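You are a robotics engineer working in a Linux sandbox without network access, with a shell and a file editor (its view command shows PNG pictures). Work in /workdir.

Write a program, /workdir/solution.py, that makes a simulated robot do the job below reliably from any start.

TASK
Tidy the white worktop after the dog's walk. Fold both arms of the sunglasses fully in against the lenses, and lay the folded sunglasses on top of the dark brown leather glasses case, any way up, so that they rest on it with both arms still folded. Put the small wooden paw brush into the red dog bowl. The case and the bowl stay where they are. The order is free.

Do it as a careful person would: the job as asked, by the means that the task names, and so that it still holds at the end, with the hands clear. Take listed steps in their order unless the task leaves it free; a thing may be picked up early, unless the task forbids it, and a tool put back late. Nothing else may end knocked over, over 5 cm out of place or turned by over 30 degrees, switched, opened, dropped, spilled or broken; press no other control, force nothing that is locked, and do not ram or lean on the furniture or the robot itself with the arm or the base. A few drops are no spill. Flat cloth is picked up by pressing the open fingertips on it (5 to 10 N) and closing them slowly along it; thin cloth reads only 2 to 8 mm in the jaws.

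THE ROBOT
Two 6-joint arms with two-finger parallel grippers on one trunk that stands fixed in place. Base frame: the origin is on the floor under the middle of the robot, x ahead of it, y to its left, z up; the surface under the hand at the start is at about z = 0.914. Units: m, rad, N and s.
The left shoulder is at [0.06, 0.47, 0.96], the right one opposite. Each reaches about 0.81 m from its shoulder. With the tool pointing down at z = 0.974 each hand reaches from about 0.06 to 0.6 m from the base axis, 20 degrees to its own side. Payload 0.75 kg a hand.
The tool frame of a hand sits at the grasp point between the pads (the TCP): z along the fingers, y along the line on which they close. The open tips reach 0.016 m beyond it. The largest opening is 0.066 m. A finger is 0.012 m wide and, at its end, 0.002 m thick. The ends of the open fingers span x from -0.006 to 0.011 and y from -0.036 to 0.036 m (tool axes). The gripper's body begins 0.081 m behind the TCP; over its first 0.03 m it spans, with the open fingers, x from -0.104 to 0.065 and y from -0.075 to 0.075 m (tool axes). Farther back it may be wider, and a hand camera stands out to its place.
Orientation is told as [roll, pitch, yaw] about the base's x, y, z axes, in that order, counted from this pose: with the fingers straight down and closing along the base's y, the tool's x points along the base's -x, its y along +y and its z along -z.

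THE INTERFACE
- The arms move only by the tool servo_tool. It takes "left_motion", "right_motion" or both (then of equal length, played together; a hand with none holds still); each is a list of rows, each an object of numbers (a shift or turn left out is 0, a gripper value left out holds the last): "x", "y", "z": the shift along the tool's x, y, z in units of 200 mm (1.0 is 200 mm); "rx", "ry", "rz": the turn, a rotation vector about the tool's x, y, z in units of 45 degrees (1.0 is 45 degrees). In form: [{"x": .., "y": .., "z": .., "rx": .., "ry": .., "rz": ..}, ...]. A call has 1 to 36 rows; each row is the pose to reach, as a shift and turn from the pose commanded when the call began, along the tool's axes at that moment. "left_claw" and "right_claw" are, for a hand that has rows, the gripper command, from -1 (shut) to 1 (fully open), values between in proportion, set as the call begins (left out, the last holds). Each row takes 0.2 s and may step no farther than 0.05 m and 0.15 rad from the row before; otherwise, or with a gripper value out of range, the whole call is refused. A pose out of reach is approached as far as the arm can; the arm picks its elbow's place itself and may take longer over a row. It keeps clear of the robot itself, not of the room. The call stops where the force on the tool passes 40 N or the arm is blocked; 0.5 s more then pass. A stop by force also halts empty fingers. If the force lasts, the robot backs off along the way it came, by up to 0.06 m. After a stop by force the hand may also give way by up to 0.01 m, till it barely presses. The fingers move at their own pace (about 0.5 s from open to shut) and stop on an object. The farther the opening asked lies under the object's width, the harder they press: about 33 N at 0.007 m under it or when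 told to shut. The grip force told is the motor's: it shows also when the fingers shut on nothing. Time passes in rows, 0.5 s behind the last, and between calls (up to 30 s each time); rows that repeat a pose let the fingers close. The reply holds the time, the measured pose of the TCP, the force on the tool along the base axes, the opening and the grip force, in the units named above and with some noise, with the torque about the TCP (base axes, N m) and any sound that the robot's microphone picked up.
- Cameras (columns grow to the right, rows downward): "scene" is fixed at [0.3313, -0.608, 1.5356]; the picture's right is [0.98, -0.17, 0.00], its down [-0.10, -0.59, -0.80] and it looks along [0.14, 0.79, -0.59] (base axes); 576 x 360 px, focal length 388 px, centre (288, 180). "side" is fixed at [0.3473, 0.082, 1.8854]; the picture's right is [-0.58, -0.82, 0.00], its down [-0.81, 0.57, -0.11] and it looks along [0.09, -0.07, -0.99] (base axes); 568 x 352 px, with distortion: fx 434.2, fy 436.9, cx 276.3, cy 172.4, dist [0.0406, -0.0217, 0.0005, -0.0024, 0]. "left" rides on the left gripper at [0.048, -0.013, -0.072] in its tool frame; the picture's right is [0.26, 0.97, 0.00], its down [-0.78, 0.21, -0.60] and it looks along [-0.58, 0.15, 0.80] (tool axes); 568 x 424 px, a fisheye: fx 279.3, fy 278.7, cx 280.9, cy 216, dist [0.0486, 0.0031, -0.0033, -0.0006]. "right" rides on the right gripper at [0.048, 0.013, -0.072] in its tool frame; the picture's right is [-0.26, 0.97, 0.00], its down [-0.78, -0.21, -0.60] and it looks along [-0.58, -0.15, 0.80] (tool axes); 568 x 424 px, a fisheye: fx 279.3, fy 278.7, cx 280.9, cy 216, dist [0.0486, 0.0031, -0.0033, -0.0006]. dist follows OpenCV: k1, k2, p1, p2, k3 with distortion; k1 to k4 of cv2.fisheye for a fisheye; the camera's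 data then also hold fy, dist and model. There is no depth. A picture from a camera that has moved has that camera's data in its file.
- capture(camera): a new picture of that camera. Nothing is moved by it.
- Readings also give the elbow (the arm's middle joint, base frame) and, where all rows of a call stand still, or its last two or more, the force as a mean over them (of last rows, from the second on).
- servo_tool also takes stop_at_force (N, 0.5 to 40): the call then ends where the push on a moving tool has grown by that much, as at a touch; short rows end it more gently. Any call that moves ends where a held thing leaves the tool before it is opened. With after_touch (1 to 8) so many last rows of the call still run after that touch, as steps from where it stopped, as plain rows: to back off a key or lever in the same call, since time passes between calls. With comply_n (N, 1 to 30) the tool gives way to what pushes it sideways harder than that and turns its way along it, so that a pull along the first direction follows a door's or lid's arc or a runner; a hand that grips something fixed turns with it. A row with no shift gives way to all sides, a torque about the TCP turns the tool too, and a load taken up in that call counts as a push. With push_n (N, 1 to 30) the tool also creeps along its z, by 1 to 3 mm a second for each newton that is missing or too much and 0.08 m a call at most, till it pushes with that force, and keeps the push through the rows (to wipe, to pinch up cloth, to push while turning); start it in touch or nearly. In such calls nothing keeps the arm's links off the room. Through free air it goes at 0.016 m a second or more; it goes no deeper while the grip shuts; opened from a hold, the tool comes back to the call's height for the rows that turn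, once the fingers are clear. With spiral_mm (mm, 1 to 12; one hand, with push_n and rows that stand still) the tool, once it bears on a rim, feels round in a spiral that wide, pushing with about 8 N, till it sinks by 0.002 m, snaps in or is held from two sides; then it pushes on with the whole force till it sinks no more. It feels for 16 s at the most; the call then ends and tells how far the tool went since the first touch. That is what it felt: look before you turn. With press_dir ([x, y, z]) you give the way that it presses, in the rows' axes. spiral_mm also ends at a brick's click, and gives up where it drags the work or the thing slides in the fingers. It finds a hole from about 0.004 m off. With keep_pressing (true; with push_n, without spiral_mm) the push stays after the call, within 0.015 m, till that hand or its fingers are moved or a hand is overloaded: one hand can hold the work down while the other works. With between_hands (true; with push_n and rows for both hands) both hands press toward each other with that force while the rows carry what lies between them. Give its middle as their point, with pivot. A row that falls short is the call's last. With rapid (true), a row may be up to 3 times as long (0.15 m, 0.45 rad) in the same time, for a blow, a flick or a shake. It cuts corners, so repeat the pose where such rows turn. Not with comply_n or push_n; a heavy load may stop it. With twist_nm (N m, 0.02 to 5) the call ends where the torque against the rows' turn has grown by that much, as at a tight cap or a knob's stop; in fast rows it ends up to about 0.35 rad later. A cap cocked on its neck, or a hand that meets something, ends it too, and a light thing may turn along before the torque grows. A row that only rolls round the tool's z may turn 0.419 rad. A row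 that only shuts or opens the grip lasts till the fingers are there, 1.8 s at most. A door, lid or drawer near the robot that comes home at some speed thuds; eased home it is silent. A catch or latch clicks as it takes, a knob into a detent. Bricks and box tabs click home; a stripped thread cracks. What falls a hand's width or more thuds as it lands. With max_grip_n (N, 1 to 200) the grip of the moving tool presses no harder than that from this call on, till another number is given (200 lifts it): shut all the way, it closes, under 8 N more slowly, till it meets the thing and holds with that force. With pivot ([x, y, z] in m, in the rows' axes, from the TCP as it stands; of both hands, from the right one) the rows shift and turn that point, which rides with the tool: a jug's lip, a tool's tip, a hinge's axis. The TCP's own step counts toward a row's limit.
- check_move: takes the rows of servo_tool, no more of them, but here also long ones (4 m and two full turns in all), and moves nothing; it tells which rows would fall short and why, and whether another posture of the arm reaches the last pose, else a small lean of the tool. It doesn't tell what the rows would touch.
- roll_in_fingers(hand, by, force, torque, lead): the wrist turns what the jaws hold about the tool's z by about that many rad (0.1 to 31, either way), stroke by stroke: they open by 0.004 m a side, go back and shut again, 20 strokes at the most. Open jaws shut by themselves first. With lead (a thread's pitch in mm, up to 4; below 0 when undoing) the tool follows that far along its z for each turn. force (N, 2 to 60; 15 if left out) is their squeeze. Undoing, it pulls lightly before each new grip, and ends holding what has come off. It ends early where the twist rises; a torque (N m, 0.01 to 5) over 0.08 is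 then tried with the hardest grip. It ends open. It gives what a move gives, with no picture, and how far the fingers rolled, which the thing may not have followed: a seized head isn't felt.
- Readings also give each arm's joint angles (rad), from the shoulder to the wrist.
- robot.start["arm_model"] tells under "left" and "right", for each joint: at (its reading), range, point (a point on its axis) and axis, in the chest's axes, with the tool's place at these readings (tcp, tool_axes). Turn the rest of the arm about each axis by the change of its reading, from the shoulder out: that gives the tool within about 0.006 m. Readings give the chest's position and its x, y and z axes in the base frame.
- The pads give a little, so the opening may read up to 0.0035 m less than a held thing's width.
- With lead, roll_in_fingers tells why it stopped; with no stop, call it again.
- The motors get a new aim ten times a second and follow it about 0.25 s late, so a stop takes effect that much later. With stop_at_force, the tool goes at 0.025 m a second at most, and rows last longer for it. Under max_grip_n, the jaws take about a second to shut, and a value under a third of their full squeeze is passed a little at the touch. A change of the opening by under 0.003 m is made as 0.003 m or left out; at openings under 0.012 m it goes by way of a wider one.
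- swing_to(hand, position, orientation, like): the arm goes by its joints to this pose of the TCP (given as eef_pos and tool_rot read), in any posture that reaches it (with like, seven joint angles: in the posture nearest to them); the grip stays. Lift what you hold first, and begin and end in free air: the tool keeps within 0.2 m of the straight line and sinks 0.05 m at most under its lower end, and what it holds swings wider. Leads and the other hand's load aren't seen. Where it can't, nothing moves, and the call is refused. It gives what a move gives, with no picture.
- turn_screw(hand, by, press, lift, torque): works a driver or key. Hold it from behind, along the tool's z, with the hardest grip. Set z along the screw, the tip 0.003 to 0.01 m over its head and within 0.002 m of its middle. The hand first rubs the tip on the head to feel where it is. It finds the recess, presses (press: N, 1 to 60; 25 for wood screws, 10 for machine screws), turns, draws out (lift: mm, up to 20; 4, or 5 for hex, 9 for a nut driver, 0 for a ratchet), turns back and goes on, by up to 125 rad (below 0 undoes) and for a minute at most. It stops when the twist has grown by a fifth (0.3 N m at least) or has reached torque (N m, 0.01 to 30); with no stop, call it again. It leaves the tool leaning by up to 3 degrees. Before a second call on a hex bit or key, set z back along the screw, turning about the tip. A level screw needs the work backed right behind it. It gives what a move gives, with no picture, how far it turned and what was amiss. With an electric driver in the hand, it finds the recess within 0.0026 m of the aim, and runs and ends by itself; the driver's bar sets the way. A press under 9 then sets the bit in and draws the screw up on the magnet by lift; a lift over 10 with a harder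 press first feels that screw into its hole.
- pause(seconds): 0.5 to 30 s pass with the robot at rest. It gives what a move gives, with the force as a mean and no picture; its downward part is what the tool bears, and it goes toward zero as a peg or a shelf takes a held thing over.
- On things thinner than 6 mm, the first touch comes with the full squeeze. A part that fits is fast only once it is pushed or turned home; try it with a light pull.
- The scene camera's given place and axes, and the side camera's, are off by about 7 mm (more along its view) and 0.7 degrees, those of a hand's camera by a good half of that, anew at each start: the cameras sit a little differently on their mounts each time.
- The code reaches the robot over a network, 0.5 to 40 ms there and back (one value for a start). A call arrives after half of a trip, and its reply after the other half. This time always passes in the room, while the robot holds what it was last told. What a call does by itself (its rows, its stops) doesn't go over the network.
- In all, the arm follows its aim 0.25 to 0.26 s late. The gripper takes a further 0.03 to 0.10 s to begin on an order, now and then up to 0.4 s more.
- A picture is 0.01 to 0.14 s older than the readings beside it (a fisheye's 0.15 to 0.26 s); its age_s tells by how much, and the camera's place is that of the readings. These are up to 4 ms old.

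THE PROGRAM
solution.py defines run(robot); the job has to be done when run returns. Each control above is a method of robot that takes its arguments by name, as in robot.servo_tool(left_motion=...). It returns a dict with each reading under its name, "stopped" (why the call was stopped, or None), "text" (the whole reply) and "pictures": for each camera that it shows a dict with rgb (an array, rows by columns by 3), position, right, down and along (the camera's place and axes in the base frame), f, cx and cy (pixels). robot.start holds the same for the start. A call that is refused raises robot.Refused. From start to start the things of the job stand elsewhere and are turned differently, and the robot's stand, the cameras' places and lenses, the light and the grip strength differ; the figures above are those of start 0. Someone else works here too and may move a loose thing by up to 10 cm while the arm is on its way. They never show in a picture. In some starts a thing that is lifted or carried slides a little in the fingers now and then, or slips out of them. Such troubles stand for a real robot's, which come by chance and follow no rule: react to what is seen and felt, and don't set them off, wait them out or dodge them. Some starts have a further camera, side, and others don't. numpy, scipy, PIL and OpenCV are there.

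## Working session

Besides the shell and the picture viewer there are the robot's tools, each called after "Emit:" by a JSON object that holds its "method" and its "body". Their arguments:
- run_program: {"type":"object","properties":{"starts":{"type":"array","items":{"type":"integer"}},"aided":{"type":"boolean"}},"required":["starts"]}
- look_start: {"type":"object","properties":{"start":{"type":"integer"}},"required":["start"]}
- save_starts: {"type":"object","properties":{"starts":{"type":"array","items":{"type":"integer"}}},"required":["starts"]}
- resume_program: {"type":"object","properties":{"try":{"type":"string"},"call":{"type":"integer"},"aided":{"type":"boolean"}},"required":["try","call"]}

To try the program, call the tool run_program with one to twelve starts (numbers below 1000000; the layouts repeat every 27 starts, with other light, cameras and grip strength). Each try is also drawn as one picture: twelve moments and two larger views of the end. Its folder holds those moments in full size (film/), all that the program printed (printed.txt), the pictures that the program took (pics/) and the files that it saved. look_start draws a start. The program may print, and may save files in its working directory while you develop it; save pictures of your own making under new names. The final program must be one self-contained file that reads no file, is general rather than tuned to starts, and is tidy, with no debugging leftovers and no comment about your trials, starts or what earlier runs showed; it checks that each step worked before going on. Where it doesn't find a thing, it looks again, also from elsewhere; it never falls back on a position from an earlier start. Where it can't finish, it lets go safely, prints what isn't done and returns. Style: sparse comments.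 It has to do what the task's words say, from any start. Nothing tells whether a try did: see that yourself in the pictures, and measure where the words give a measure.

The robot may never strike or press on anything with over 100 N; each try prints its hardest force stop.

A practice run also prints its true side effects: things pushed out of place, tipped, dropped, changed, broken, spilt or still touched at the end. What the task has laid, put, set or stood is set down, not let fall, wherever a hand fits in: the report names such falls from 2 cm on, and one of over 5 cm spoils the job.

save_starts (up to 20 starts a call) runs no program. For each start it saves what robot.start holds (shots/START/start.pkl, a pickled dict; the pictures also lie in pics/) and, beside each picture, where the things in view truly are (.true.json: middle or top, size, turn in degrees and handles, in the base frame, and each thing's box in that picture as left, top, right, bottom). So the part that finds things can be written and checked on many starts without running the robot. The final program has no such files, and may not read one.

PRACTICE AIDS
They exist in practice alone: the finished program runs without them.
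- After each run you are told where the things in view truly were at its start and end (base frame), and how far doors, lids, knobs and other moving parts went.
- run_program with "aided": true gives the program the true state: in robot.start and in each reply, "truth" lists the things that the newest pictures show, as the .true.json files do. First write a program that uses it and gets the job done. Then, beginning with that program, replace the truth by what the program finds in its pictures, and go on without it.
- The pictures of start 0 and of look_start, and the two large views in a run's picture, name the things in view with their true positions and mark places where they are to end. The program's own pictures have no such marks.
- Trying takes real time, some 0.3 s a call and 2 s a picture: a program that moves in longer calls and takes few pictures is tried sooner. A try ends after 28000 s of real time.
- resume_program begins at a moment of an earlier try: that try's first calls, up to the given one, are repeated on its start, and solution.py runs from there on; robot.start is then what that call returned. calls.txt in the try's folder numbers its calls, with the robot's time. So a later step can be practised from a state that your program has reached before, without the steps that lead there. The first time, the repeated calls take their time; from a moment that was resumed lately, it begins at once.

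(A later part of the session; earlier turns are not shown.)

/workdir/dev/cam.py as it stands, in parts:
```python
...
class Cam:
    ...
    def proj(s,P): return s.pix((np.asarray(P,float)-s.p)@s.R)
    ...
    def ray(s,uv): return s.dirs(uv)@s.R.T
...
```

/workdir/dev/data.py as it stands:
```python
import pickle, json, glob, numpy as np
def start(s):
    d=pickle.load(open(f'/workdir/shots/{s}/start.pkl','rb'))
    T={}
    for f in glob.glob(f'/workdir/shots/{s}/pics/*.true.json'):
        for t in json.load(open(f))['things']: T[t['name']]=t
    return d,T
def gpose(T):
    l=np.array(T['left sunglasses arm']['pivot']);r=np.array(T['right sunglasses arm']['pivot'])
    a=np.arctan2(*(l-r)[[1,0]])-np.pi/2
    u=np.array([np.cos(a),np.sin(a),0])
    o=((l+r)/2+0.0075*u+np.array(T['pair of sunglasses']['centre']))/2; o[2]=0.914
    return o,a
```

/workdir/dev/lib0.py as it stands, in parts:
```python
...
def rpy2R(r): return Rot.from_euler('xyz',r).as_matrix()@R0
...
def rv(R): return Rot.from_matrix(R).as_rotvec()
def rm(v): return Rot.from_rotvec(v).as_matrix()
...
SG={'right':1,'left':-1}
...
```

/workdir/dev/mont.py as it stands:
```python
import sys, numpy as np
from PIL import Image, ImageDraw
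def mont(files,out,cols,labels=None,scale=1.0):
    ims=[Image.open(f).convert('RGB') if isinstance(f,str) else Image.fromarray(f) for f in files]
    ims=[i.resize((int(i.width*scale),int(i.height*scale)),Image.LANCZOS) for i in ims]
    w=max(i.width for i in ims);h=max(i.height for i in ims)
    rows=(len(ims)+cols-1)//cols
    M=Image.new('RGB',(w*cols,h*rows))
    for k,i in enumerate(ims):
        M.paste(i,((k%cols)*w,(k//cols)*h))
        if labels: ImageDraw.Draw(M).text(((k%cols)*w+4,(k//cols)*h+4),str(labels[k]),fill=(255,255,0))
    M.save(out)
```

View /workdir/dev/a.png

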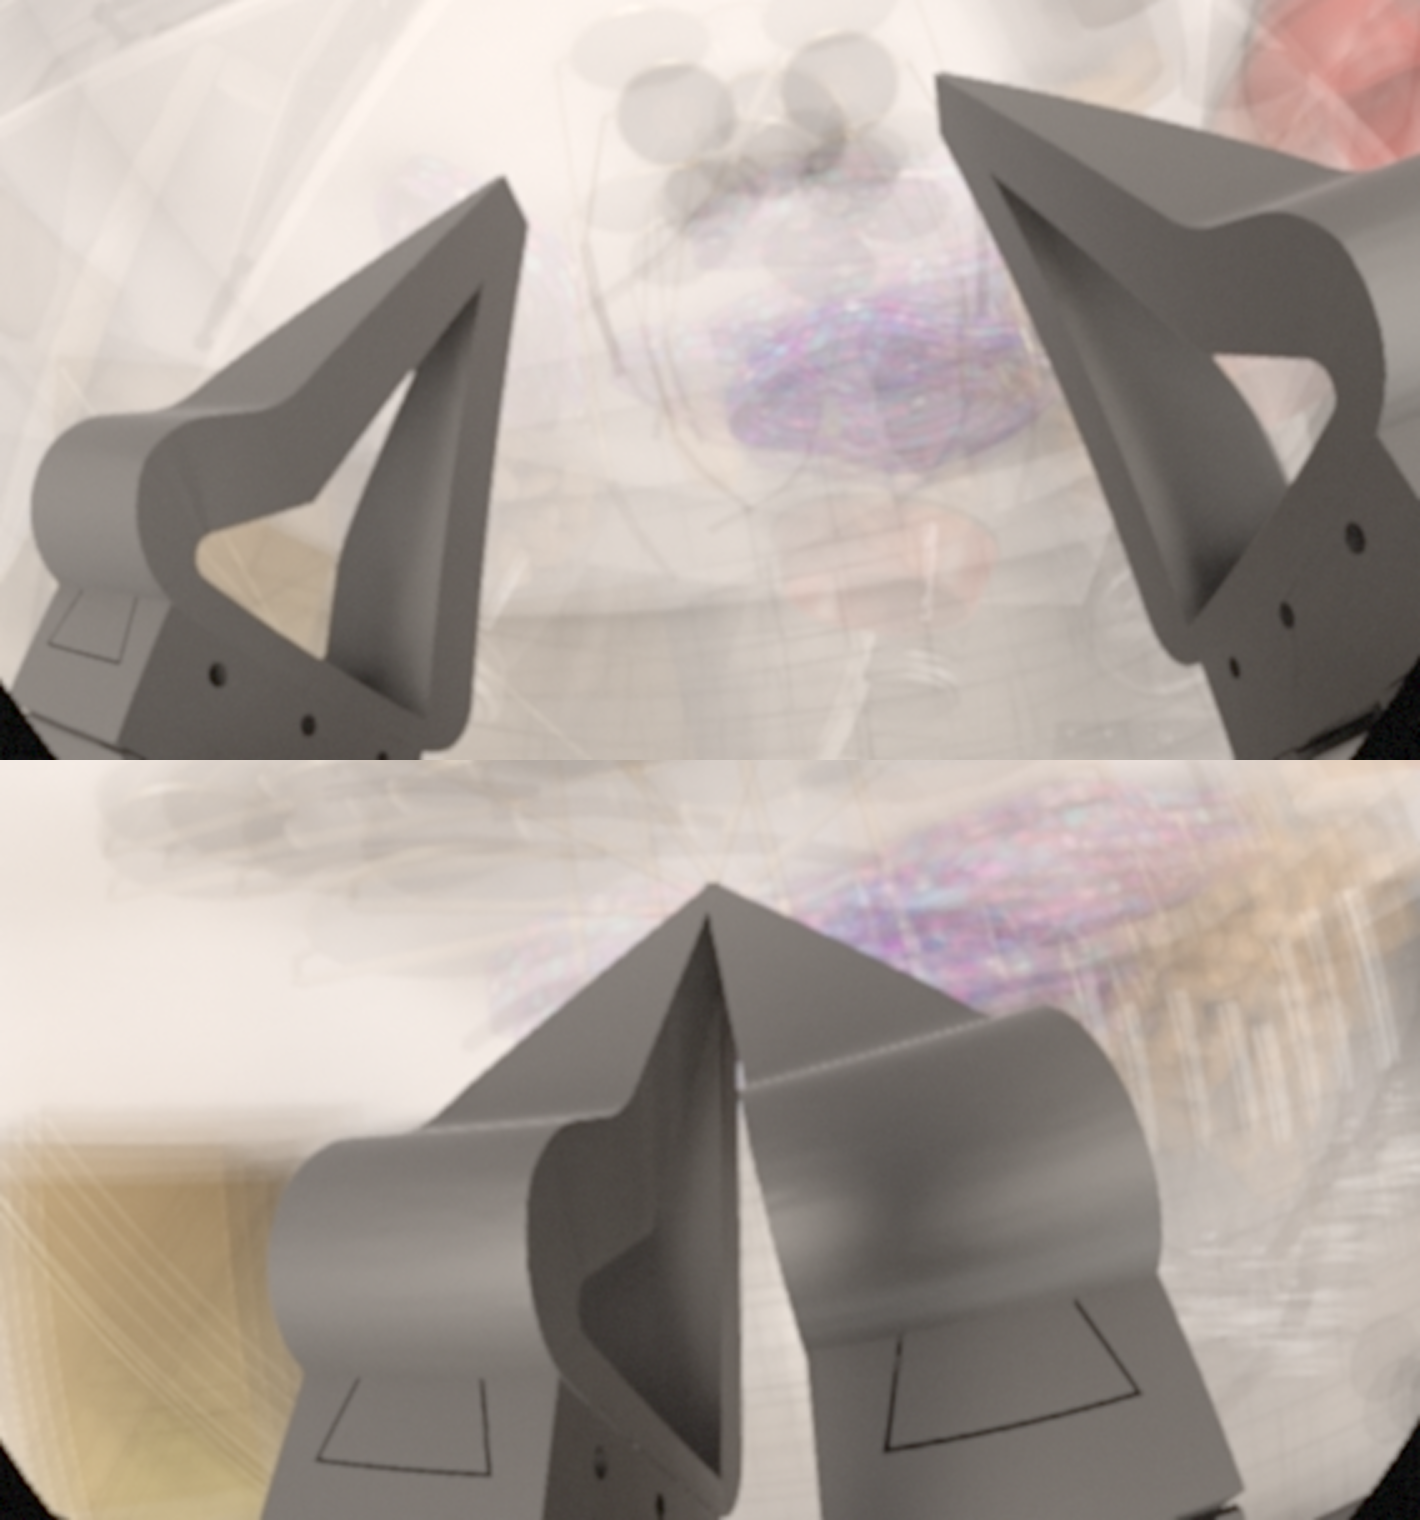

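Emit:
{"method": "run_program", "body": {"starts": [0,5,8,10,19,24], "aided": true}}

```text
start 0: the program ran to its end; ended at 210 s after 156 calls; force stops 0; side effects: none; picture: runs/007_start0/film.png
truly, at the start (base frame, m): left sunglasses arm middle [0.522, -0.101, 0.997], turned to 0.0 degrees (shut 0.0, open 87.0); right sunglasses arm middle [0.512, -0.241, 0.997], turned to 0.0 degrees (shut 0.0, open 87.0); pair of sunglasses middle [0.514, -0.171, 0.917], turned -94.0 degrees; leather glasses case middle [0.422, -0.01, 0.93], turned -157.0 degrees; paw brush middle [0.627, -0.003, 0.931], turned 82.0 degrees; dog food bowl middle [0.545, 0.192, 0.941], turned -112.0 degrees
truly, at the end (base frame, m): left sunglasses arm middle [0.522, -0.101, 0.997], turned to 0.0 degrees (shut 0.0, open 87.0); right sunglasses arm middle [0.512, -0.241, 0.997], turned to 0.0 degrees (shut 0.0, open 87.0); pair of sunglasses middle [0.514, -0.171, 0.917], turned -94.0 degrees; leather glasses case middle [0.422, -0.01, 0.93], turned -157.0 degrees; paw brush middle [0.627, -0.003, 0.931], turned 82.0 degrees; dog food bowl middle [0.545, 0.192, 0.941], turned -112.0 degrees
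truly, parts that move: left sunglasses arm turns from 0 (shut) to 87 (open) degrees: 0 at the start, 0 to 0 on the way, 0 at the end; right sunglasses arm turns from 0 (shut) to 87 (open) degrees: 0 at the start, 0 to 0 on the way, 0 at the end; left drawer slides from 0 (shut) to 420 (open) mm: 0 at the start, 0 to 0 on the way, 0 at the end; jar clasp turns from 0 (shut) to 75 (open) degrees: 0 at the start, 0 to 0 on the way, 0 at the end; crate bolt slides from 0 (shut) to 43 (open) mm: 0 at the start, 0 to 0 on the way, 0 at the end; treat jar lid turns from 0 (shut) to 150 (open) degrees: -0 at the start, -0 to -0 on the way, -0 at the end

start 5: the program ran to its end; ended at 217 s after 156 calls; force stops 0; side effects: none; picture: runs/007_start5/film.png
truly, at the start (base frame, m): left sunglasses arm middle [0.445, -0.126, 0.997], turned to 0.0 degrees (shut 0.0, open 87.0); right sunglasses arm middle [0.437, -0.267, 0.997], turned to 0.0 degrees (shut 0.0, open 87.0); pair of sunglasses middle [0.438, -0.196, 0.917], turned -93.0 degrees; leather glasses case middle [0.406, -0.061, 0.93], turned -179.0 degrees; paw brush middle [0.547, -0.061, 0.931], turned -103.0 degrees; dog food bowl middle [0.482, 0.184, 0.941], turned 84.0 degrees; lead loop clamp middle [0.655, -0.197, 0.931], turned 60.0 degrees; dotted dog lead middle [0.652, -0.15, 0.93], its own corners [[0.618, -0.071, 0.915], [0.653, -0.196, 0.915], [0.652, -0.196, 0.945], [0.618, -0.07, 0.945]], 19% lying open
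truly, at the end (base frame, m): left sunglasses arm middle [0.445, -0.126, 0.997], turned to 0.0 degrees (shut 0.0, open 87.0); right sunglasses arm middle [0.437, -0.267, 0.997], turned to 0.0 degrees (shut 0.0, open 87.0); pair of sunglasses middle [0.438, -0.196, 0.917], turned -93.0 degrees; leather glasses case middle [0.406, -0.061, 0.93], turned -179.0 degrees; paw brush middle [0.547, -0.061, 0.931], turned -103.0 degrees; dog food bowl middle [0.482, 0.184, 0.941], turned 84.0 degrees; lead loop clamp middle [0.655, -0.197, 0.931], turned 60.0 degrees
truly, parts that move: left sunglasses arm turns from 0 (shut) to 87 (open) degrees: 0 at the start, 0 to 0 on the way, 0 at the end; right sunglasses arm turns from 0 (shut) to 87 (open) degrees: 0 at the start, 0 to 0 on the way, 0 at the end; left drawer slides from 0 (shut) to 420 (open) mm: 0 at the start, 0 to 0 on the way, 0 at the end; crate bolt slides from 0 (shut) to 43 (open) mm: 0 at the start, 0 to 0 on the way, 0 at the end; jar clasp turns from 0 (shut) to 75 (open) degrees: 0 at the start, 0 to 0 on the way, 0 at the end; treat jar lid turns from 0 (shut) to 150 (open) degrees: -0 at the start, -0 to -0 on the way, -0 at the end

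start 8: the program ran to its end; ended at 211 s after 156 calls; force stops 0; side effects: none; picture: runs/007_start8/film.png
truly, at the start (base frame, m): left sunglasses arm middle [0.412, -0.149, 0.997], turned to 0.0 degrees (shut 0.0, open 87.0); right sunglasses arm middle [0.42, -0.29, 0.997], turned to 0.0 degrees (shut 0.0, open 87.0); pair of sunglasses middle [0.413, -0.22, 0.917], turned -87.0 degrees; leather glasses case middle [0.299, -0.062, 0.93], turned -109.0 degrees; paw brush middle [0.495, -0.099, 0.931], turned -47.0 degrees; dog food bowl middle [0.486, 0.095, 0.941], turned -87.0 degrees; velvet hanger middle [0.657, 0.446, 1.25], turned -177.0 degrees; velvet hanger middle [0.649, 0.572, 1.25], turned -177.0 degrees; dotted dog lead middle [0.62, -0.15, 0.93], its own corners [[0.578, -0.074, 0.915], [0.627, -0.196, 0.915], [0.626, -0.195, 0.945], [0.579, -0.074, 0.945]], 19% lying open; lead loop clamp middle [0.629, -0.195, 0.931], turned 67.0 degrees; jar clasp middle [0.638, -0.011, 1.08], turned to 0.0 degrees (shut 0.0, open 75.0); snap hook middle [0.592, -0.035, 0.931], turned -119.0 degrees
truly, at the end (base frame, m): left sunglasses arm middle [0.412, -0.149, 0.997], turned to 0.0 degrees (shut 0.0, open 87.0); right sunglasses arm middle [0.42, -0.29, 0.997], turned to 0.0 degrees (shut 0.0, open 87.0); pair of sunglasses middle [0.413, -0.22, 0.917], turned -87.0 degrees; leather glasses case middle [0.299, -0.062, 0.93], turned -109.0 degrees; paw brush middle [0.495, -0.099, 0.931], turned -47.0 degrees; dog food bowl middle [0.486, 0.095, 0.941], turned -87.0 degrees; velvet hanger middle [0.657, 0.446, 1.25], turned -177.0 degrees; velvet hanger middle [0.649, 0.572, 1.25], turned -177.0 degrees; lead loop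 clamp middle [0.629, -0.195, 0.931], turned 67.0 degrees; dotted dog lead middle [0.62, -0.15, 0.93], its own corners [[0.578, -0.074, 0.915], [0.627, -0.196, 0.915], [0.626, -0.195, 0.945], [0.579, -0.074, 0.945]], 19% lying open
truly, parts that move: left sunglasses arm turns from 0 (shut) to 87 (open) degrees: 0 at the start, 0 to 0 on the way, 0 at the end; right sunglasses arm turns from 0 (shut) to 87 (open) degrees: 0 at the start, 0 to 0 on the way, 0 at the end; jar clasp turns from 0 (shut) to 75 (open) degrees: 0 at the start, 0 to 0 on the way, 0 at the end; left drawer slides from 0 (shut) to 420 (open) mm: 0 at the start, 0 to 0 on the way, 0 at the end; treat jar lid turns from 0 (shut) to 150 (open) degrees: -0 at the start, -0 to -0 on the way, -0 at the end; crate bolt slides from 0 (shut) to 43 (open) mm: 0 at the start, 0 to 0 on the way, 0 at the end

start 10: the program ran to its end; ended at 227 s after 156 calls; force stops 0; side effects: none; picture: runs/007_start10/film.png
truly, at the start (base frame, m): left sunglasses arm middle [0.494, -0.032, 0.997], turned to 0.0 degrees (shut 0.0, open 87.0); right sunglasses arm middle [0.483, -0.173, 0.997], turned to 0.0 degrees (shut 0.0, open 87.0); pair of sunglasses middle [0.486, -0.102, 0.917], turned -95.0 degrees; leather glasses case middle [0.417, 0.12, 0.93], turned 68.0 degrees; paw brush middle [0.569, 0.015, 0.931], turned 82.0 degrees; dog food bowl middle [0.6, 0.2, 0.941], turned -95.0 degrees
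truly, at the end (base frame, m): left sunglasses arm middle [0.494, -0.032, 0.997], turned to 0.0 degrees (shut 0.0, open 87.0); right sunglasses arm middle [0.483, -0.173, 0.997], turned to 0.0 degrees (shut 0.0, open 87.0); pair of sunglasses middle [0.486, -0.102, 0.917], turned -95.0 degrees; leather glasses case middle [0.417, 0.12, 0.93], turned 68.0 degrees; paw brush middle [0.569, 0.015, 0.931], turned 82.0 degrees; dog food bowl middle [0.6, 0.2, 0.941], turned -95.0 degrees
truly, parts that move: left sunglasses arm turns from 0 (shut) to 87 (open) degrees: 0 at the start, 0 to 0 on the way, 0 at the end; right sunglasses arm turns from 0 (shut) to 87 (open) degrees: 0 at the start, 0 to 0 on the way, 0 at the end; crate bolt slides from 0 (shut) to 43 (open) mm: 0 at the start, 0 to 0 on the way, 0 at the end; left drawer slides from 0 (shut) to 420 (open) mm: 0 at the start, 0 to 0 on the way, 0 at the end; jar clasp turns from 0 (shut) to 75 (open) degrees: 0 at the start, 0 to 0 on the way, 0 at the end; treat jar lid turns from 0 (shut) to 150 (open) degrees: -0 at the start, -0 to -0 on the way, -0 at the end

start 19: the program ran to its end; ended at 209 s after 156 calls; force stops 0; side effects: none; picture: runs/007_start19/film.png
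truly, at the start (base frame, m): left sunglasses arm middle [0.426, -0.148, 0.997], turned to 0.0 degrees (shut 0.0, open 87.0); right sunglasses arm middle [0.437, -0.289, 0.997], turned to 0.0 degrees (shut 0.0, open 87.0); pair of sunglasses middle [0.429, -0.219, 0.917], turned -86.0 degrees; leather glasses case middle [0.336, -0.088, 0.93], turned 178.0 degrees; paw brush middle [0.477, -0.058, 0.931], turned -86.0 degrees; dog food bowl middle [0.424, 0.153, 0.941], turned -65.0 degrees; velvet hanger middle [0.659, 0.452, 1.25], turned -176.0 degrees; velvet hanger middle [0.649, 0.577, 1.25], turned -176.0 degrees; dotted dog lead middle [0.634, -0.145, 0.93], its own corners [[0.591, -0.07, 0.915], [0.641, -0.19, 0.915], [0.641, -0.19, 0.945], [0.591, -0.07, 0.945]], 19% lying open; lead loop clamp middle [0.644, -0.19, 0.931], turned 68.0 degrees; jar clasp middle [0.649, -0.006, 1.08], turned to 0.0 degrees (shut 0.0, open 75.0); snap hook middle [0.603, -0.03, 0.931], turned -118.0 degrees
truly, at the end (base frame, m): left sunglasses arm middle [0.426, -0.148, 0.997], turned to 0.0 degrees (shut 0.0, open 87.0); right sunglasses arm middle [0.437, -0.289, 0.997], turned to 0.0 degrees (shut 0.0, open 87.0); pair of sunglasses middle [0.429, -0.219, 0.917], turned -86.0 degrees; leather glasses case middle [0.336, -0.088, 0.93], turned 178.0 degrees; paw brush middle [0.477, -0.058, 0.931], turned -86.0 degrees; dog food bowl middle [0.424, 0.153, 0.941], turned -65.0 degrees; velvet hanger middle [0.659, 0.452, 1.25], turned -176.0 degrees; lead loop clamp middle [0.644, -0.19, 0.931], turned 68.0 degrees
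truly, parts that move: left sunglasses arm turns from 0 (shut) to 87 (open) degrees: 0 at the start, 0 to 0 on the way, 0 at the end; right sunglasses arm turns from 0 (shut) to 87 (open) degrees: 0 at the start, 0 to 0 on the way, 0 at the end; jar clasp turns from 0 (shut) to 75 (open) degrees: 0 at the start, 0 to 0 on the way, 0 at the end; left drawer slides from 0 (shut) to 420 (open) mm: 0 at the start, 0 to 0 on the way, 0 at the end; crate bolt slides from 0 (shut) to 43 (open) mm: 0 at the start, 0 to 0 on the way, 0 at the end; treat jar lid turns from 0 (shut) to 150 (open) degrees: -0 at the start, -0 to -0 on the way, -0 at the end

start 24: the program ran to its end; ended at 214 s after 156 calls; force stops 0; side effects: none; picture: runs/007_start24/film.png
truly, at the start (base frame, m): left sunglasses arm middle [0.412, 0.083, 0.997], turned to 0.0 degrees (shut 0.0, open 87.0); right sunglasses arm middle [0.416, -0.058, 0.997], turned to 0.0 degrees (shut 0.0, open 87.0); pair of sunglasses middle [0.412, 0.013, 0.917], turned -89.0 degrees; leather glasses case middle [0.262, 0.155, 0.93], turned 90.0 degrees; paw brush middle [0.487, 0.175, 0.931], turned 1.0 degrees; dog food bowl middle [0.435, 0.385, 0.941], turned 75.0 degrees; jar clasp middle [0.642, 0.214, 1.08], turned to 0.0 degrees (shut 0.0, open 75.0); snap hook middle [0.595, 0.192, 0.931], turned -121.0 degrees; treat jar lid middle [0.67, 0.242, 1.131], turned to -0.0 degrees (shut 0.0, open 150.0); dog biscuit middle [0.652, 0.246, 1.021], turned -38.0 degrees; dog biscuit middle [0.646, 0.258, 0.998], turned 84.0 degrees; dog biscuit middle [0.651, 0.285, 0.991], turned -127.0 degrees; dog biscuit middle [0.642, 0.278, 0.959], turned -107.0 degrees; dog biscuit middle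 [0.659, 0.259, 0.979], turned 163.0 degrees; dog biscuit middle [0.654, 0.242, 0.958], turned 67.0 degrees; dotted dog lead middle [0.621, 0.076, 0.93], its own corners [[0.581, 0.153, 0.915], [0.625, 0.03, 0.915], [0.625, 0.03, 0.945], [0.581, 0.153, 0.945]], 19% lying open
truly, at the end (base frame, m): left sunglasses arm middle [0.412, 0.083, 0.997], turned to 0.0 degrees (shut 0.0, open 87.0); right sunglasses arm middle [0.416, -0.058, 0.997], turned to 0.0 degrees (shut 0.0, open 87.0); pair of sunglasses middle [0.412, 0.013, 0.917], turned -89.0 degrees; leather glasses case middle [0.262, 0.155, 0.93], turned 90.0 degrees; paw brush middle [0.487, 0.175, 0.931], turned 1.0 degrees; dog food bowl middle [0.435, 0.385, 0.941], turned 75.0 degrees; jar clasp middle [0.642, 0.214, 1.08], turned to 0.0 degrees (shut 0.0, open 75.0); treat jar lid middle [0.67, 0.242, 1.131], turned to -0.0 degrees (shut 0.0, open 150.0); dog biscuit middle [0.652, 0.246, 1.021], turned -38.0 degrees; dog biscuit middle [0.651, 0.285, 0.991], turned -127.0 degrees; dog biscuit middle [0.646, 0.258, 0.998], turned 84.0 degrees; dog biscuit middle [0.642, 0.278, 0.959], turned -107.0 degrees; dog biscuit middle [0.653, 0.31, 0.951], turned -30.0 degrees; dog biscuit middle [0.659, 0.259, 0.979], turned 163.0 degrees; dog biscuit middle [0.667, 0.304, 0.968], turned 21.0 degrees; dog biscuit middle [0.682, 0.264, 1.007], turned -48.0 degrees
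truly, parts that move: left sunglasses arm turns from 0 (shut) to 87 (open) degrees: 0 at the start, 0 to 0 on the way, 0 at the end; right sunglasses arm turns from 0 (shut) to 87 (open) degrees: 0 at the start, 0 to 0 on the way, 0 at the end; jar clasp turns from 0 (shut) to 75 (open) degrees: 0 at the start, 0 to 0 on the way, 0 at the end; treat jar lid turns from 0 (shut) to 150 (open) degrees: -0 at the start, -0 to -0 on the way, -0 at the end; crate bolt slides from 0 (shut) to 43 (open) mm: 0 at the start, 0 to 0 on the way, 0 at the end; left drawer slides from 0 (shut) to 420 (open) mm: 0 at the start, 0 to 0 on the way, 0 at the end; post box lid turns from 0 (shut) to 115 (open) degrees: -0 at the start, -0 to -0 on the way, -0 at the end
```

```bash
cd /workdir; ls -la runs/007*/log.pkl; cat >> dev/data.py <<'E'
def views(folder):
    L=pickle.load(open(f'/workdir/runs/{folder}/log.pkl','rb')); last=L[0][2]; out=[]
    for n,c,r in L[1:]:
        if 'left_eef_pos' in r: last=r
        if n=='capture':
            for k,p in r['pictures'].items(): out.append((k,p,last,{t['name']:t for t in r.get('truth',[])}))
    return out,{t['name']:t for t in L[0][2].get('truth',[])}
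E
python3 -c "
import pickle,sys,cv2,numpy as np
sys.path.insert(0,'dev')
from mont import mont
from cam import *
from data import *
ims=[]
A=[(s,)+views(f'007_start{s}') for s in (0,5,10,24)]
for name,rad,n in (('leather glasses case',0.095,10),('paw brush',0.06,5),('dog food bowl',0.11,5)):
    C=[]
    for s,V,T in A:
        for k,p,last,_ in V:
            if k in('left','right'):
                c=Cam(p);o=np.array(T[name]['centre']);uv=c.proj(o);d=np.linalg.norm(c.p-o)
                if 140<uv[0]<430 and 50<uv[1]<(150 if rad>0.08 else 260) and d<0.36 and (rad>0.08 or 220<uv[0]<350): C.append(((c.p-o)[2]/d,c,uv,rad/d*300))
    C.sort(key=lambda x:x[0]); print(len(C))
    for i in np.linspace(0,len(C)-1,n).astype(int):
        _,c,uv,r=C[i]; ims.append(cv2.resize(cv2.getRectSubPix(c.rgb,(int(2*r),int(1.6*r)),tuple(uv)),(330,264),interpolation=cv2.INTER_CUBIC))
mont(ims,'dev/a.png',5)
"
```

```text
-rw-r--r-- 1 agent agent 40637376 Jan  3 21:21 runs/007_start0/log.pkl
-rw-r--r-- 1 agent agent 40635432 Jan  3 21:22 runs/007_start10/log.pkl
-rw-r--r-- 1 agent agent 40659905 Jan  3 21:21 runs/007_start19/log.pkl
-rw-r--r-- 1 agent agent 40682450 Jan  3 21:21 runs/007_start24/log.pkl
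-rw-r--r-- 1 agent agent 40641190 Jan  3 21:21 runs/007_start5/log.pkl
-rw-r--r-- 1 agent agent 40656209 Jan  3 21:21 runs/007_start8/log.pkl
30
46
9
```

View /workdir/dev/a.png

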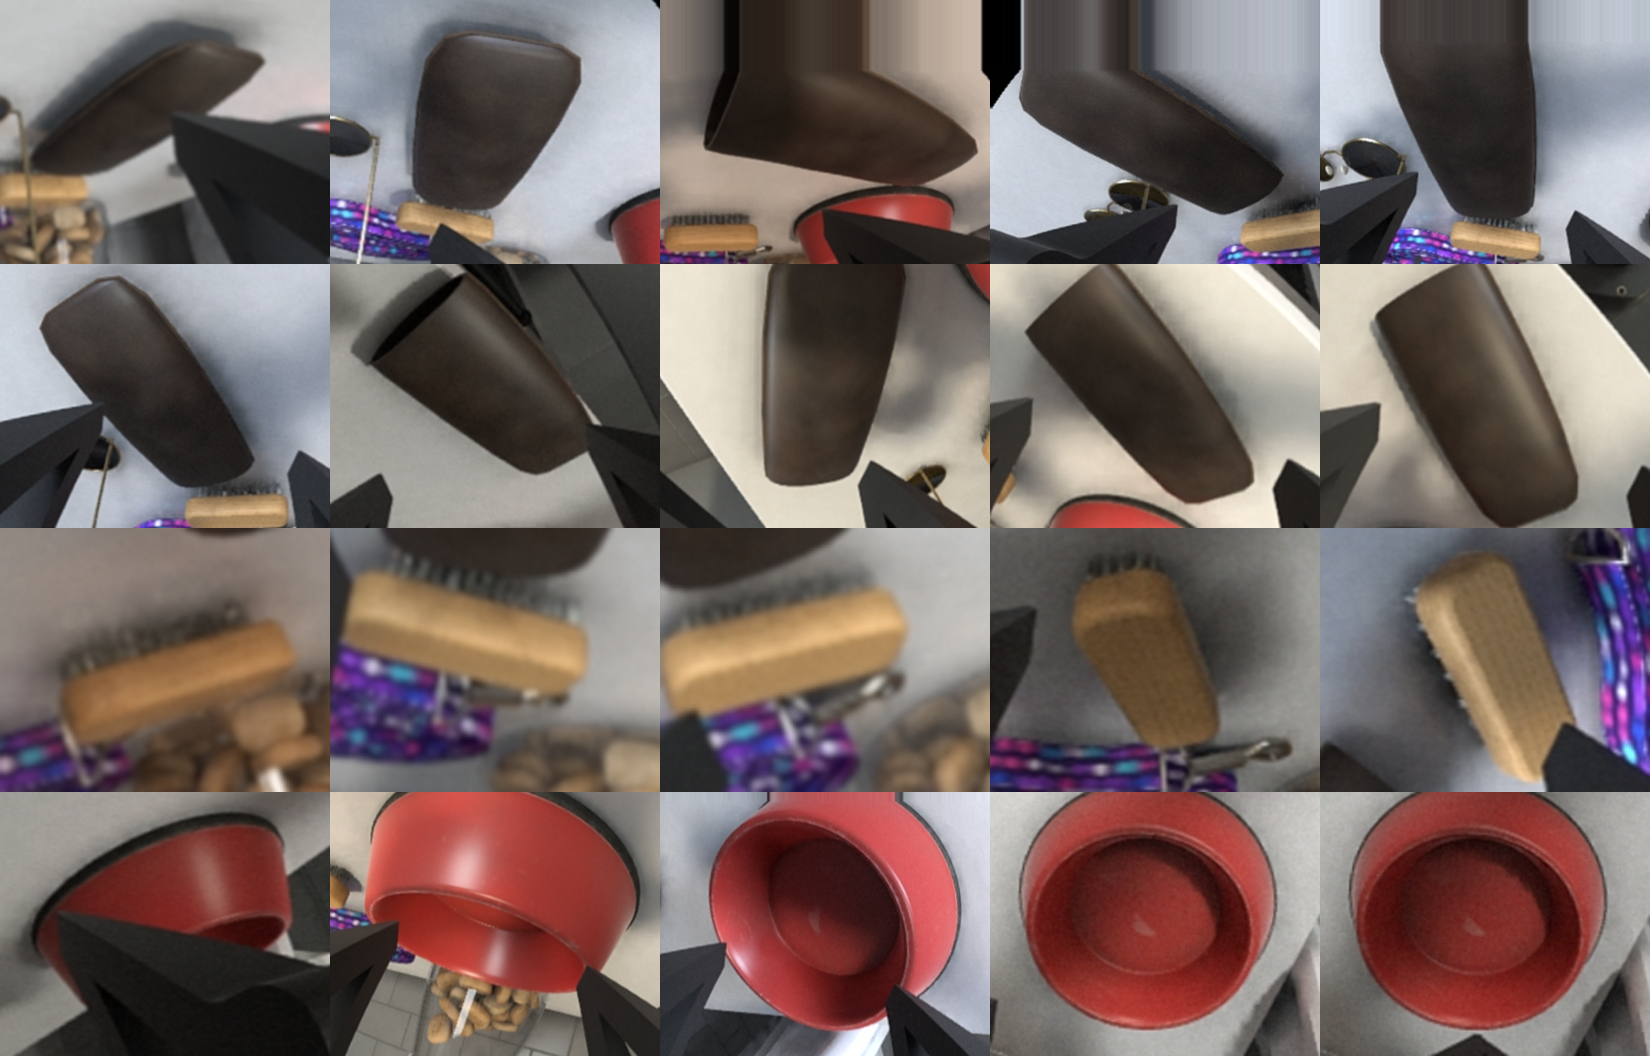

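```bash
cd /workdir; cat > dev/fing0.py <<'E'
import sys,pickle;sys.path.insert(0,'dev')
from lib0 import *
from cam import *
from data import *
from scipy.optimize import least_squares
for h in SG:
    P=[];R=[]
    for s in range(40):
        d,T=start(s);c=Cam(d['pictures'][h]);Q=rpy2R(d[h+'_tool_rot']);P.append(Q.T@(c.p-d[h+'_eef_pos']));R.append(rv(Q.T@c.R))
    print(h,np.mean(P,0).round(5),np.std(P,0).round(5),np.mean(R,0).round(4),np.std(R,0).round(4))
d,T=start(0);c=Cam(d['pictures']['right']);Q=rpy2R(d['right_tool_rot']);c.p=Q.T@(c.p-d['right_eef_pos']);c.R=Q.T@c.R
obs={'tipn':[(-1,.033,503,178),(1,.033,938,73),(1,0,713,123)],'tipf':[(-1,.033,528,224),(1,.033,941,130)],'farend':[(-1,.033,468,725),(1,.033,1160,640)],
'outer':[(-1,.033,178,407),(1,.033,1350,173),(-1,0,428,368),(1,0,990,257)],'kink':[(-1,.033,275,405),(1,.033,1195,230),(-1,0,622,355),(1,0,745,328)],
'h1':[(-1,.033,218,675),(1,.033,1355,538),(-1,0,601,708)],'h2':[(-1,.033,308,724),(1,.033,1287,615),(-1,0,660,745)],'neck':[(-1,.033,60,585),(-1,0,302,610),(1,0,1157,515)],'base':[(-1,.033,8,700),(1,0,1243,730)]}
K=list(obs);p0=c.p.copy()
def res(x):
    c.p=x[:3];o=[]
    for i,k in enumerate(K):
        X=x[3+3*i:6+3*i]
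        for s,w,u,v in obs[k]: o+=list(c.proj([X[0],s*(X[1]+w),X[2]])-[(u+.5)/2.5-.5,(v+.5)/2.5-.5+120])
    return np.r_[o,(x[3]+x[6])*1e4,(x[5]-0.016)*1e4]
r=least_squares(res,np.r_[p0,np.tile([0,0,-0.01],len(K))]);print(r.x[:3].round(4),np.abs(r.fun).max())
for i,k in enumerate(K): print(k,(r.x[3+3*i:6+3*i]*1e3).round(1))
E
python3 dev/fing0.py
```

```text
right [ 0.04819  0.01214 -0.0717 ] [0.0002  0.00017 0.0003 ] [-0.4481 -0.5823  1.7591] [0.0014 0.0013 0.0012]
left [ 0.04835 -0.01222 -0.07306] [0.00058 0.00024 0.00086] [-0.5436 -0.4185  1.2641] [0.001  0.0014 0.0011]
[ 0.0484  0.0102 -0.0728] 1.4839945264118342
tipn [ 4.2 -0.1 16. ]
tipf [-4.2 -1.  14.5]
farend [-28.2   5.8 -52.5]
outer [ 14.7  22.5 -35.4]
kink [ 15.6   4.5 -38.4]
h1 [  8.3   6.7 -60.7]
h2 [ -3.2   6.6 -60.5]
neck [ 15.3  24.9 -57.6]
base [ 14.8  25.  -69.2]
```

```bash
cd /workdir; cat > dev/vis.py <<'E'
import numpy as np, cv2
def unit(v): return v/(np.linalg.norm(v,axis=-1,keepdims=True)+1e-12)
def sample(img,uv):
    uv=np.asarray(uv,np.float32); sh=uv.shape[:-1]; m=uv.reshape(sh[0],-1,2)
    return cv2.remap(img,m[...,0],m[...,1],cv2.INTER_LINEAR,borderMode=cv2.BORDER_CONSTANT).reshape(sh+img.shape[2:])
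def features(cam):
    rgb=cam.rgb.astype(np.float32)
    h,w=rgb.shape[:2]
    g=np.stack(np.meshgrid(np.arange(2,w,4),np.arange(2,h,4)),-1)
    d=cam.ray(g); X=cam.on(g,0.914); c=rgb[2::4,2::4]
    on=(d[...,2]<0)&(X[...,0]>0.3)&(X[...,0]<0.7)&(abs(X[...,1])<0.45)
    c=c[on] if on.sum()>200 else c.reshape(-1,3)
    m=c.min(1); c=c[(m>=np.percentile(m,75))&(m<=np.percentile(m,95))]
    n=rgb/np.median(c,0)
    r,g,b=cv2.split(cv2.GaussianBlur(n,(0,0),0.7))
    lum=(r+g+b)/3
    return {'dark':1-np.sqrt(np.minimum(np.maximum(r,lum),0.9)/0.9),'tan':np.clip(np.minimum(g-b,2*(r-g)+0.1)/(lum+0.3)*2.2,0,1),'red':np.clip((r-1.4*np.maximum(g,b))/(r+0.3)*2,0,1),'wire':1-np.sqrt(np.minimum((g+b)/2,1.2)),'n':n}
def seek(img,free,uv,nrm,reach,width=None):
    pad=3 if width is None else 7
    t=np.arange(-reach-pad,reach+pad+0.01,0.5)
    tan=nrm[:,::-1]*[-1,1]
    g=uv[:,None]+t[None,:,None]*nrm[:,None]
    pr=sum(sample(img,g+k*tan[:,None]) for k in(-1,0,1))/3
    i=np.arange(2*pad,len(t)-2*pad)
    if width is None:
        resp=(pr[:,i-2]+pr[:,i-3]-pr[:,i+2]-pr[:,i+3])/2
    else:
        k=np.clip(np.round(width+3),3,2*pad).astype(int)[:,None]; rows=np.arange(len(uv))[:,None]; j=k//3
        mid=(pr[rows,i-j]+pr[:,i]+pr[rows,i+j])/3; a,b=pr[rows,i-k],pr[rows,i+k]
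        resp=mid-(a+b)/2-0.25*abs(a-b)
    best=np.argmax(resp*(1-0.3*(t[i]/reach)**2),1).clip(1,len(i)-2); rows=np.arange(len(uv))
    a,b,c=(resp[rows,best+k] for k in(-1,0,1))
    off=t[i][best]+0.5*np.clip((a-c)/(2*np.minimum(a+c-2*b,-1e-6)),-1,1)
    hit=uv+off[:,None]*nrm
    vis=(sample(free,uv[:,None])[:,0]>0.99)&(sample(free,hit[:,None])[:,0]>0.99)
    return off,b,vis
def normals(cam,P,T):
    uv=cam.proj(P); d=unit(cam.proj(P+1e-4*T)-uv); return uv,d[:,::-1]*[1,-1]
E
cat > dev/fing1.py <<'E'
import sys,pickle;sys.path.insert(0,'dev')
from lib0 import *
from cam import *
from data import *
from vis import *
from mont import mont
groups=[]
def mk(pic,r,h):
    c=Cam(pic);f=features(c);Q=rpy2R(r[h+'_tool_rot']);c.p0=Q.T@(c.p-r[h+'_eef_pos']);c.R0=Q.T@c.R;c.img=f['dark'];c.w=r[h+'_grip_width']/2;return c
for s in range(40):
    d,T=start(s)
    for h in SG:
        g=[mk(d['pictures'][h],d,h)]
        if s in(0,5,8,10,19,24): g=[mk(p,l,h) for k,p,l,_ in views(f'007_start{s}')[0] if k==h][:6]
        groups.append(g)
V=np.array([[14.7,22.5,-35.4],[4.2,0,16],[4.2,-0.1,16],[-4.2,-1,14.5],[-28.2,5.8,-52.5]])*1e-3;V0=V.copy()
def pts(V,w):
    P=[];T=[]
    for s in(-1,1):
        W=(V+[0,w,0])*[1,s,1]
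        for a,b,t in((0,1,np.linspace(.15,.93,14)),(2,3,np.linspace(.25,.75,5)),(3,4,np.linspace(.06,.9,14))):
            if w<0.012 and a: continue
            P.append(W[a]+t[:,None]*(W[b]-W[a]));T.append(np.tile(-s*(W[b]-W[a]),(len(t),1)))
    return np.vstack(P),unit(np.vstack(T))
X=np.zeros((len(groups),6));free=np.ones((424,568),np.float32)
def setp(c,x): c.p=c.p0+x[:3];c.R=rm(x[3:])@c.R0
for it,reach in enumerate((20,20,12,8,4,3,3,3,3)):
    n=15+6*len(groups);H=np.zeros((n,n));g=np.zeros(n);E=[]
    for k,G in enumerate(groups):
        idx=np.r_[:15,15+6*k:21+6*k]
        for c in G:
            setp(c,X[k]);uv,nr=normals(c,*pts(V,c.w));off,st,vis=seek(c.img,free,uv,nr,reach)
            def f(d):
                setp(c,X[k]+d[15:]);return ((c.proj(pts(V+d[:15].reshape(5,3),c.w)[0])-uv)*nr).sum(1)
            J=np.array([f(e*1e-5)/1e-5 for e in np.eye(21)]).T
            w=vis*(st>0.15)/(1+(off/(reach/4))**2)/0.5**2
            H[np.ix_(idx,idx)]+=J.T@(J*w[:,None]);g[idx]+=J.T@(w*off);E+=list(off[w>0])
    pr=np.r_[np.full(15,0.004),np.tile([.0025]*3+[.004]*3,len(groups))]**-2.
    d=np.linalg.solve(H+np.diag(pr),g-pr*np.r_[(V-V0).ravel(),X.ravel()]);V=V+d[:15].reshape(5,3);X+=d[15:].reshape(-1,6)
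    print(it,len(E),np.median(np.abs(E)).round(2))
print((V*1e3).round(2));print((X[::2].mean(0)*1e3).round(1),(X[1::2].mean(0)*1e3).round(1),(X.std(0)*1e3).round(1),(abs(X).max(0)*1e3).round(1))
print([c.w for c in groups[0]])
E
python3 dev/fing1.py
```

```text
0 7054 8.51
1 7577 1.1
2 7581 0.38
3 7469 0.26
4 7295 0.2
5 7243 0.18
6 7242 0.17
7 7243 0.17
8 7243 0.17
[[ 1.833e+01  2.248e+01 -3.436e+01]
 [ 7.900e+00  4.000e-01  1.703e+01]
 [ 4.160e+00  1.600e-01  1.673e+01]
 [-1.940e+00 -2.000e-02  1.630e+01]
 [-2.656e+01  6.670e+00 -5.239e+01]]
[-0.3  0.3  0.4  0.2  0.2  2.2] [ 0.2 -0.8 -0.5 -1.8 -0.2 -2.9] [3.1 2.2 5.2 3.6 3.5 4.7] [ 9.4  5.2 17.8  8.8 10.1 10.1]
[0.03295, 0.01655, 0.0, 0.03295, 0.03295, 0.03295]
```

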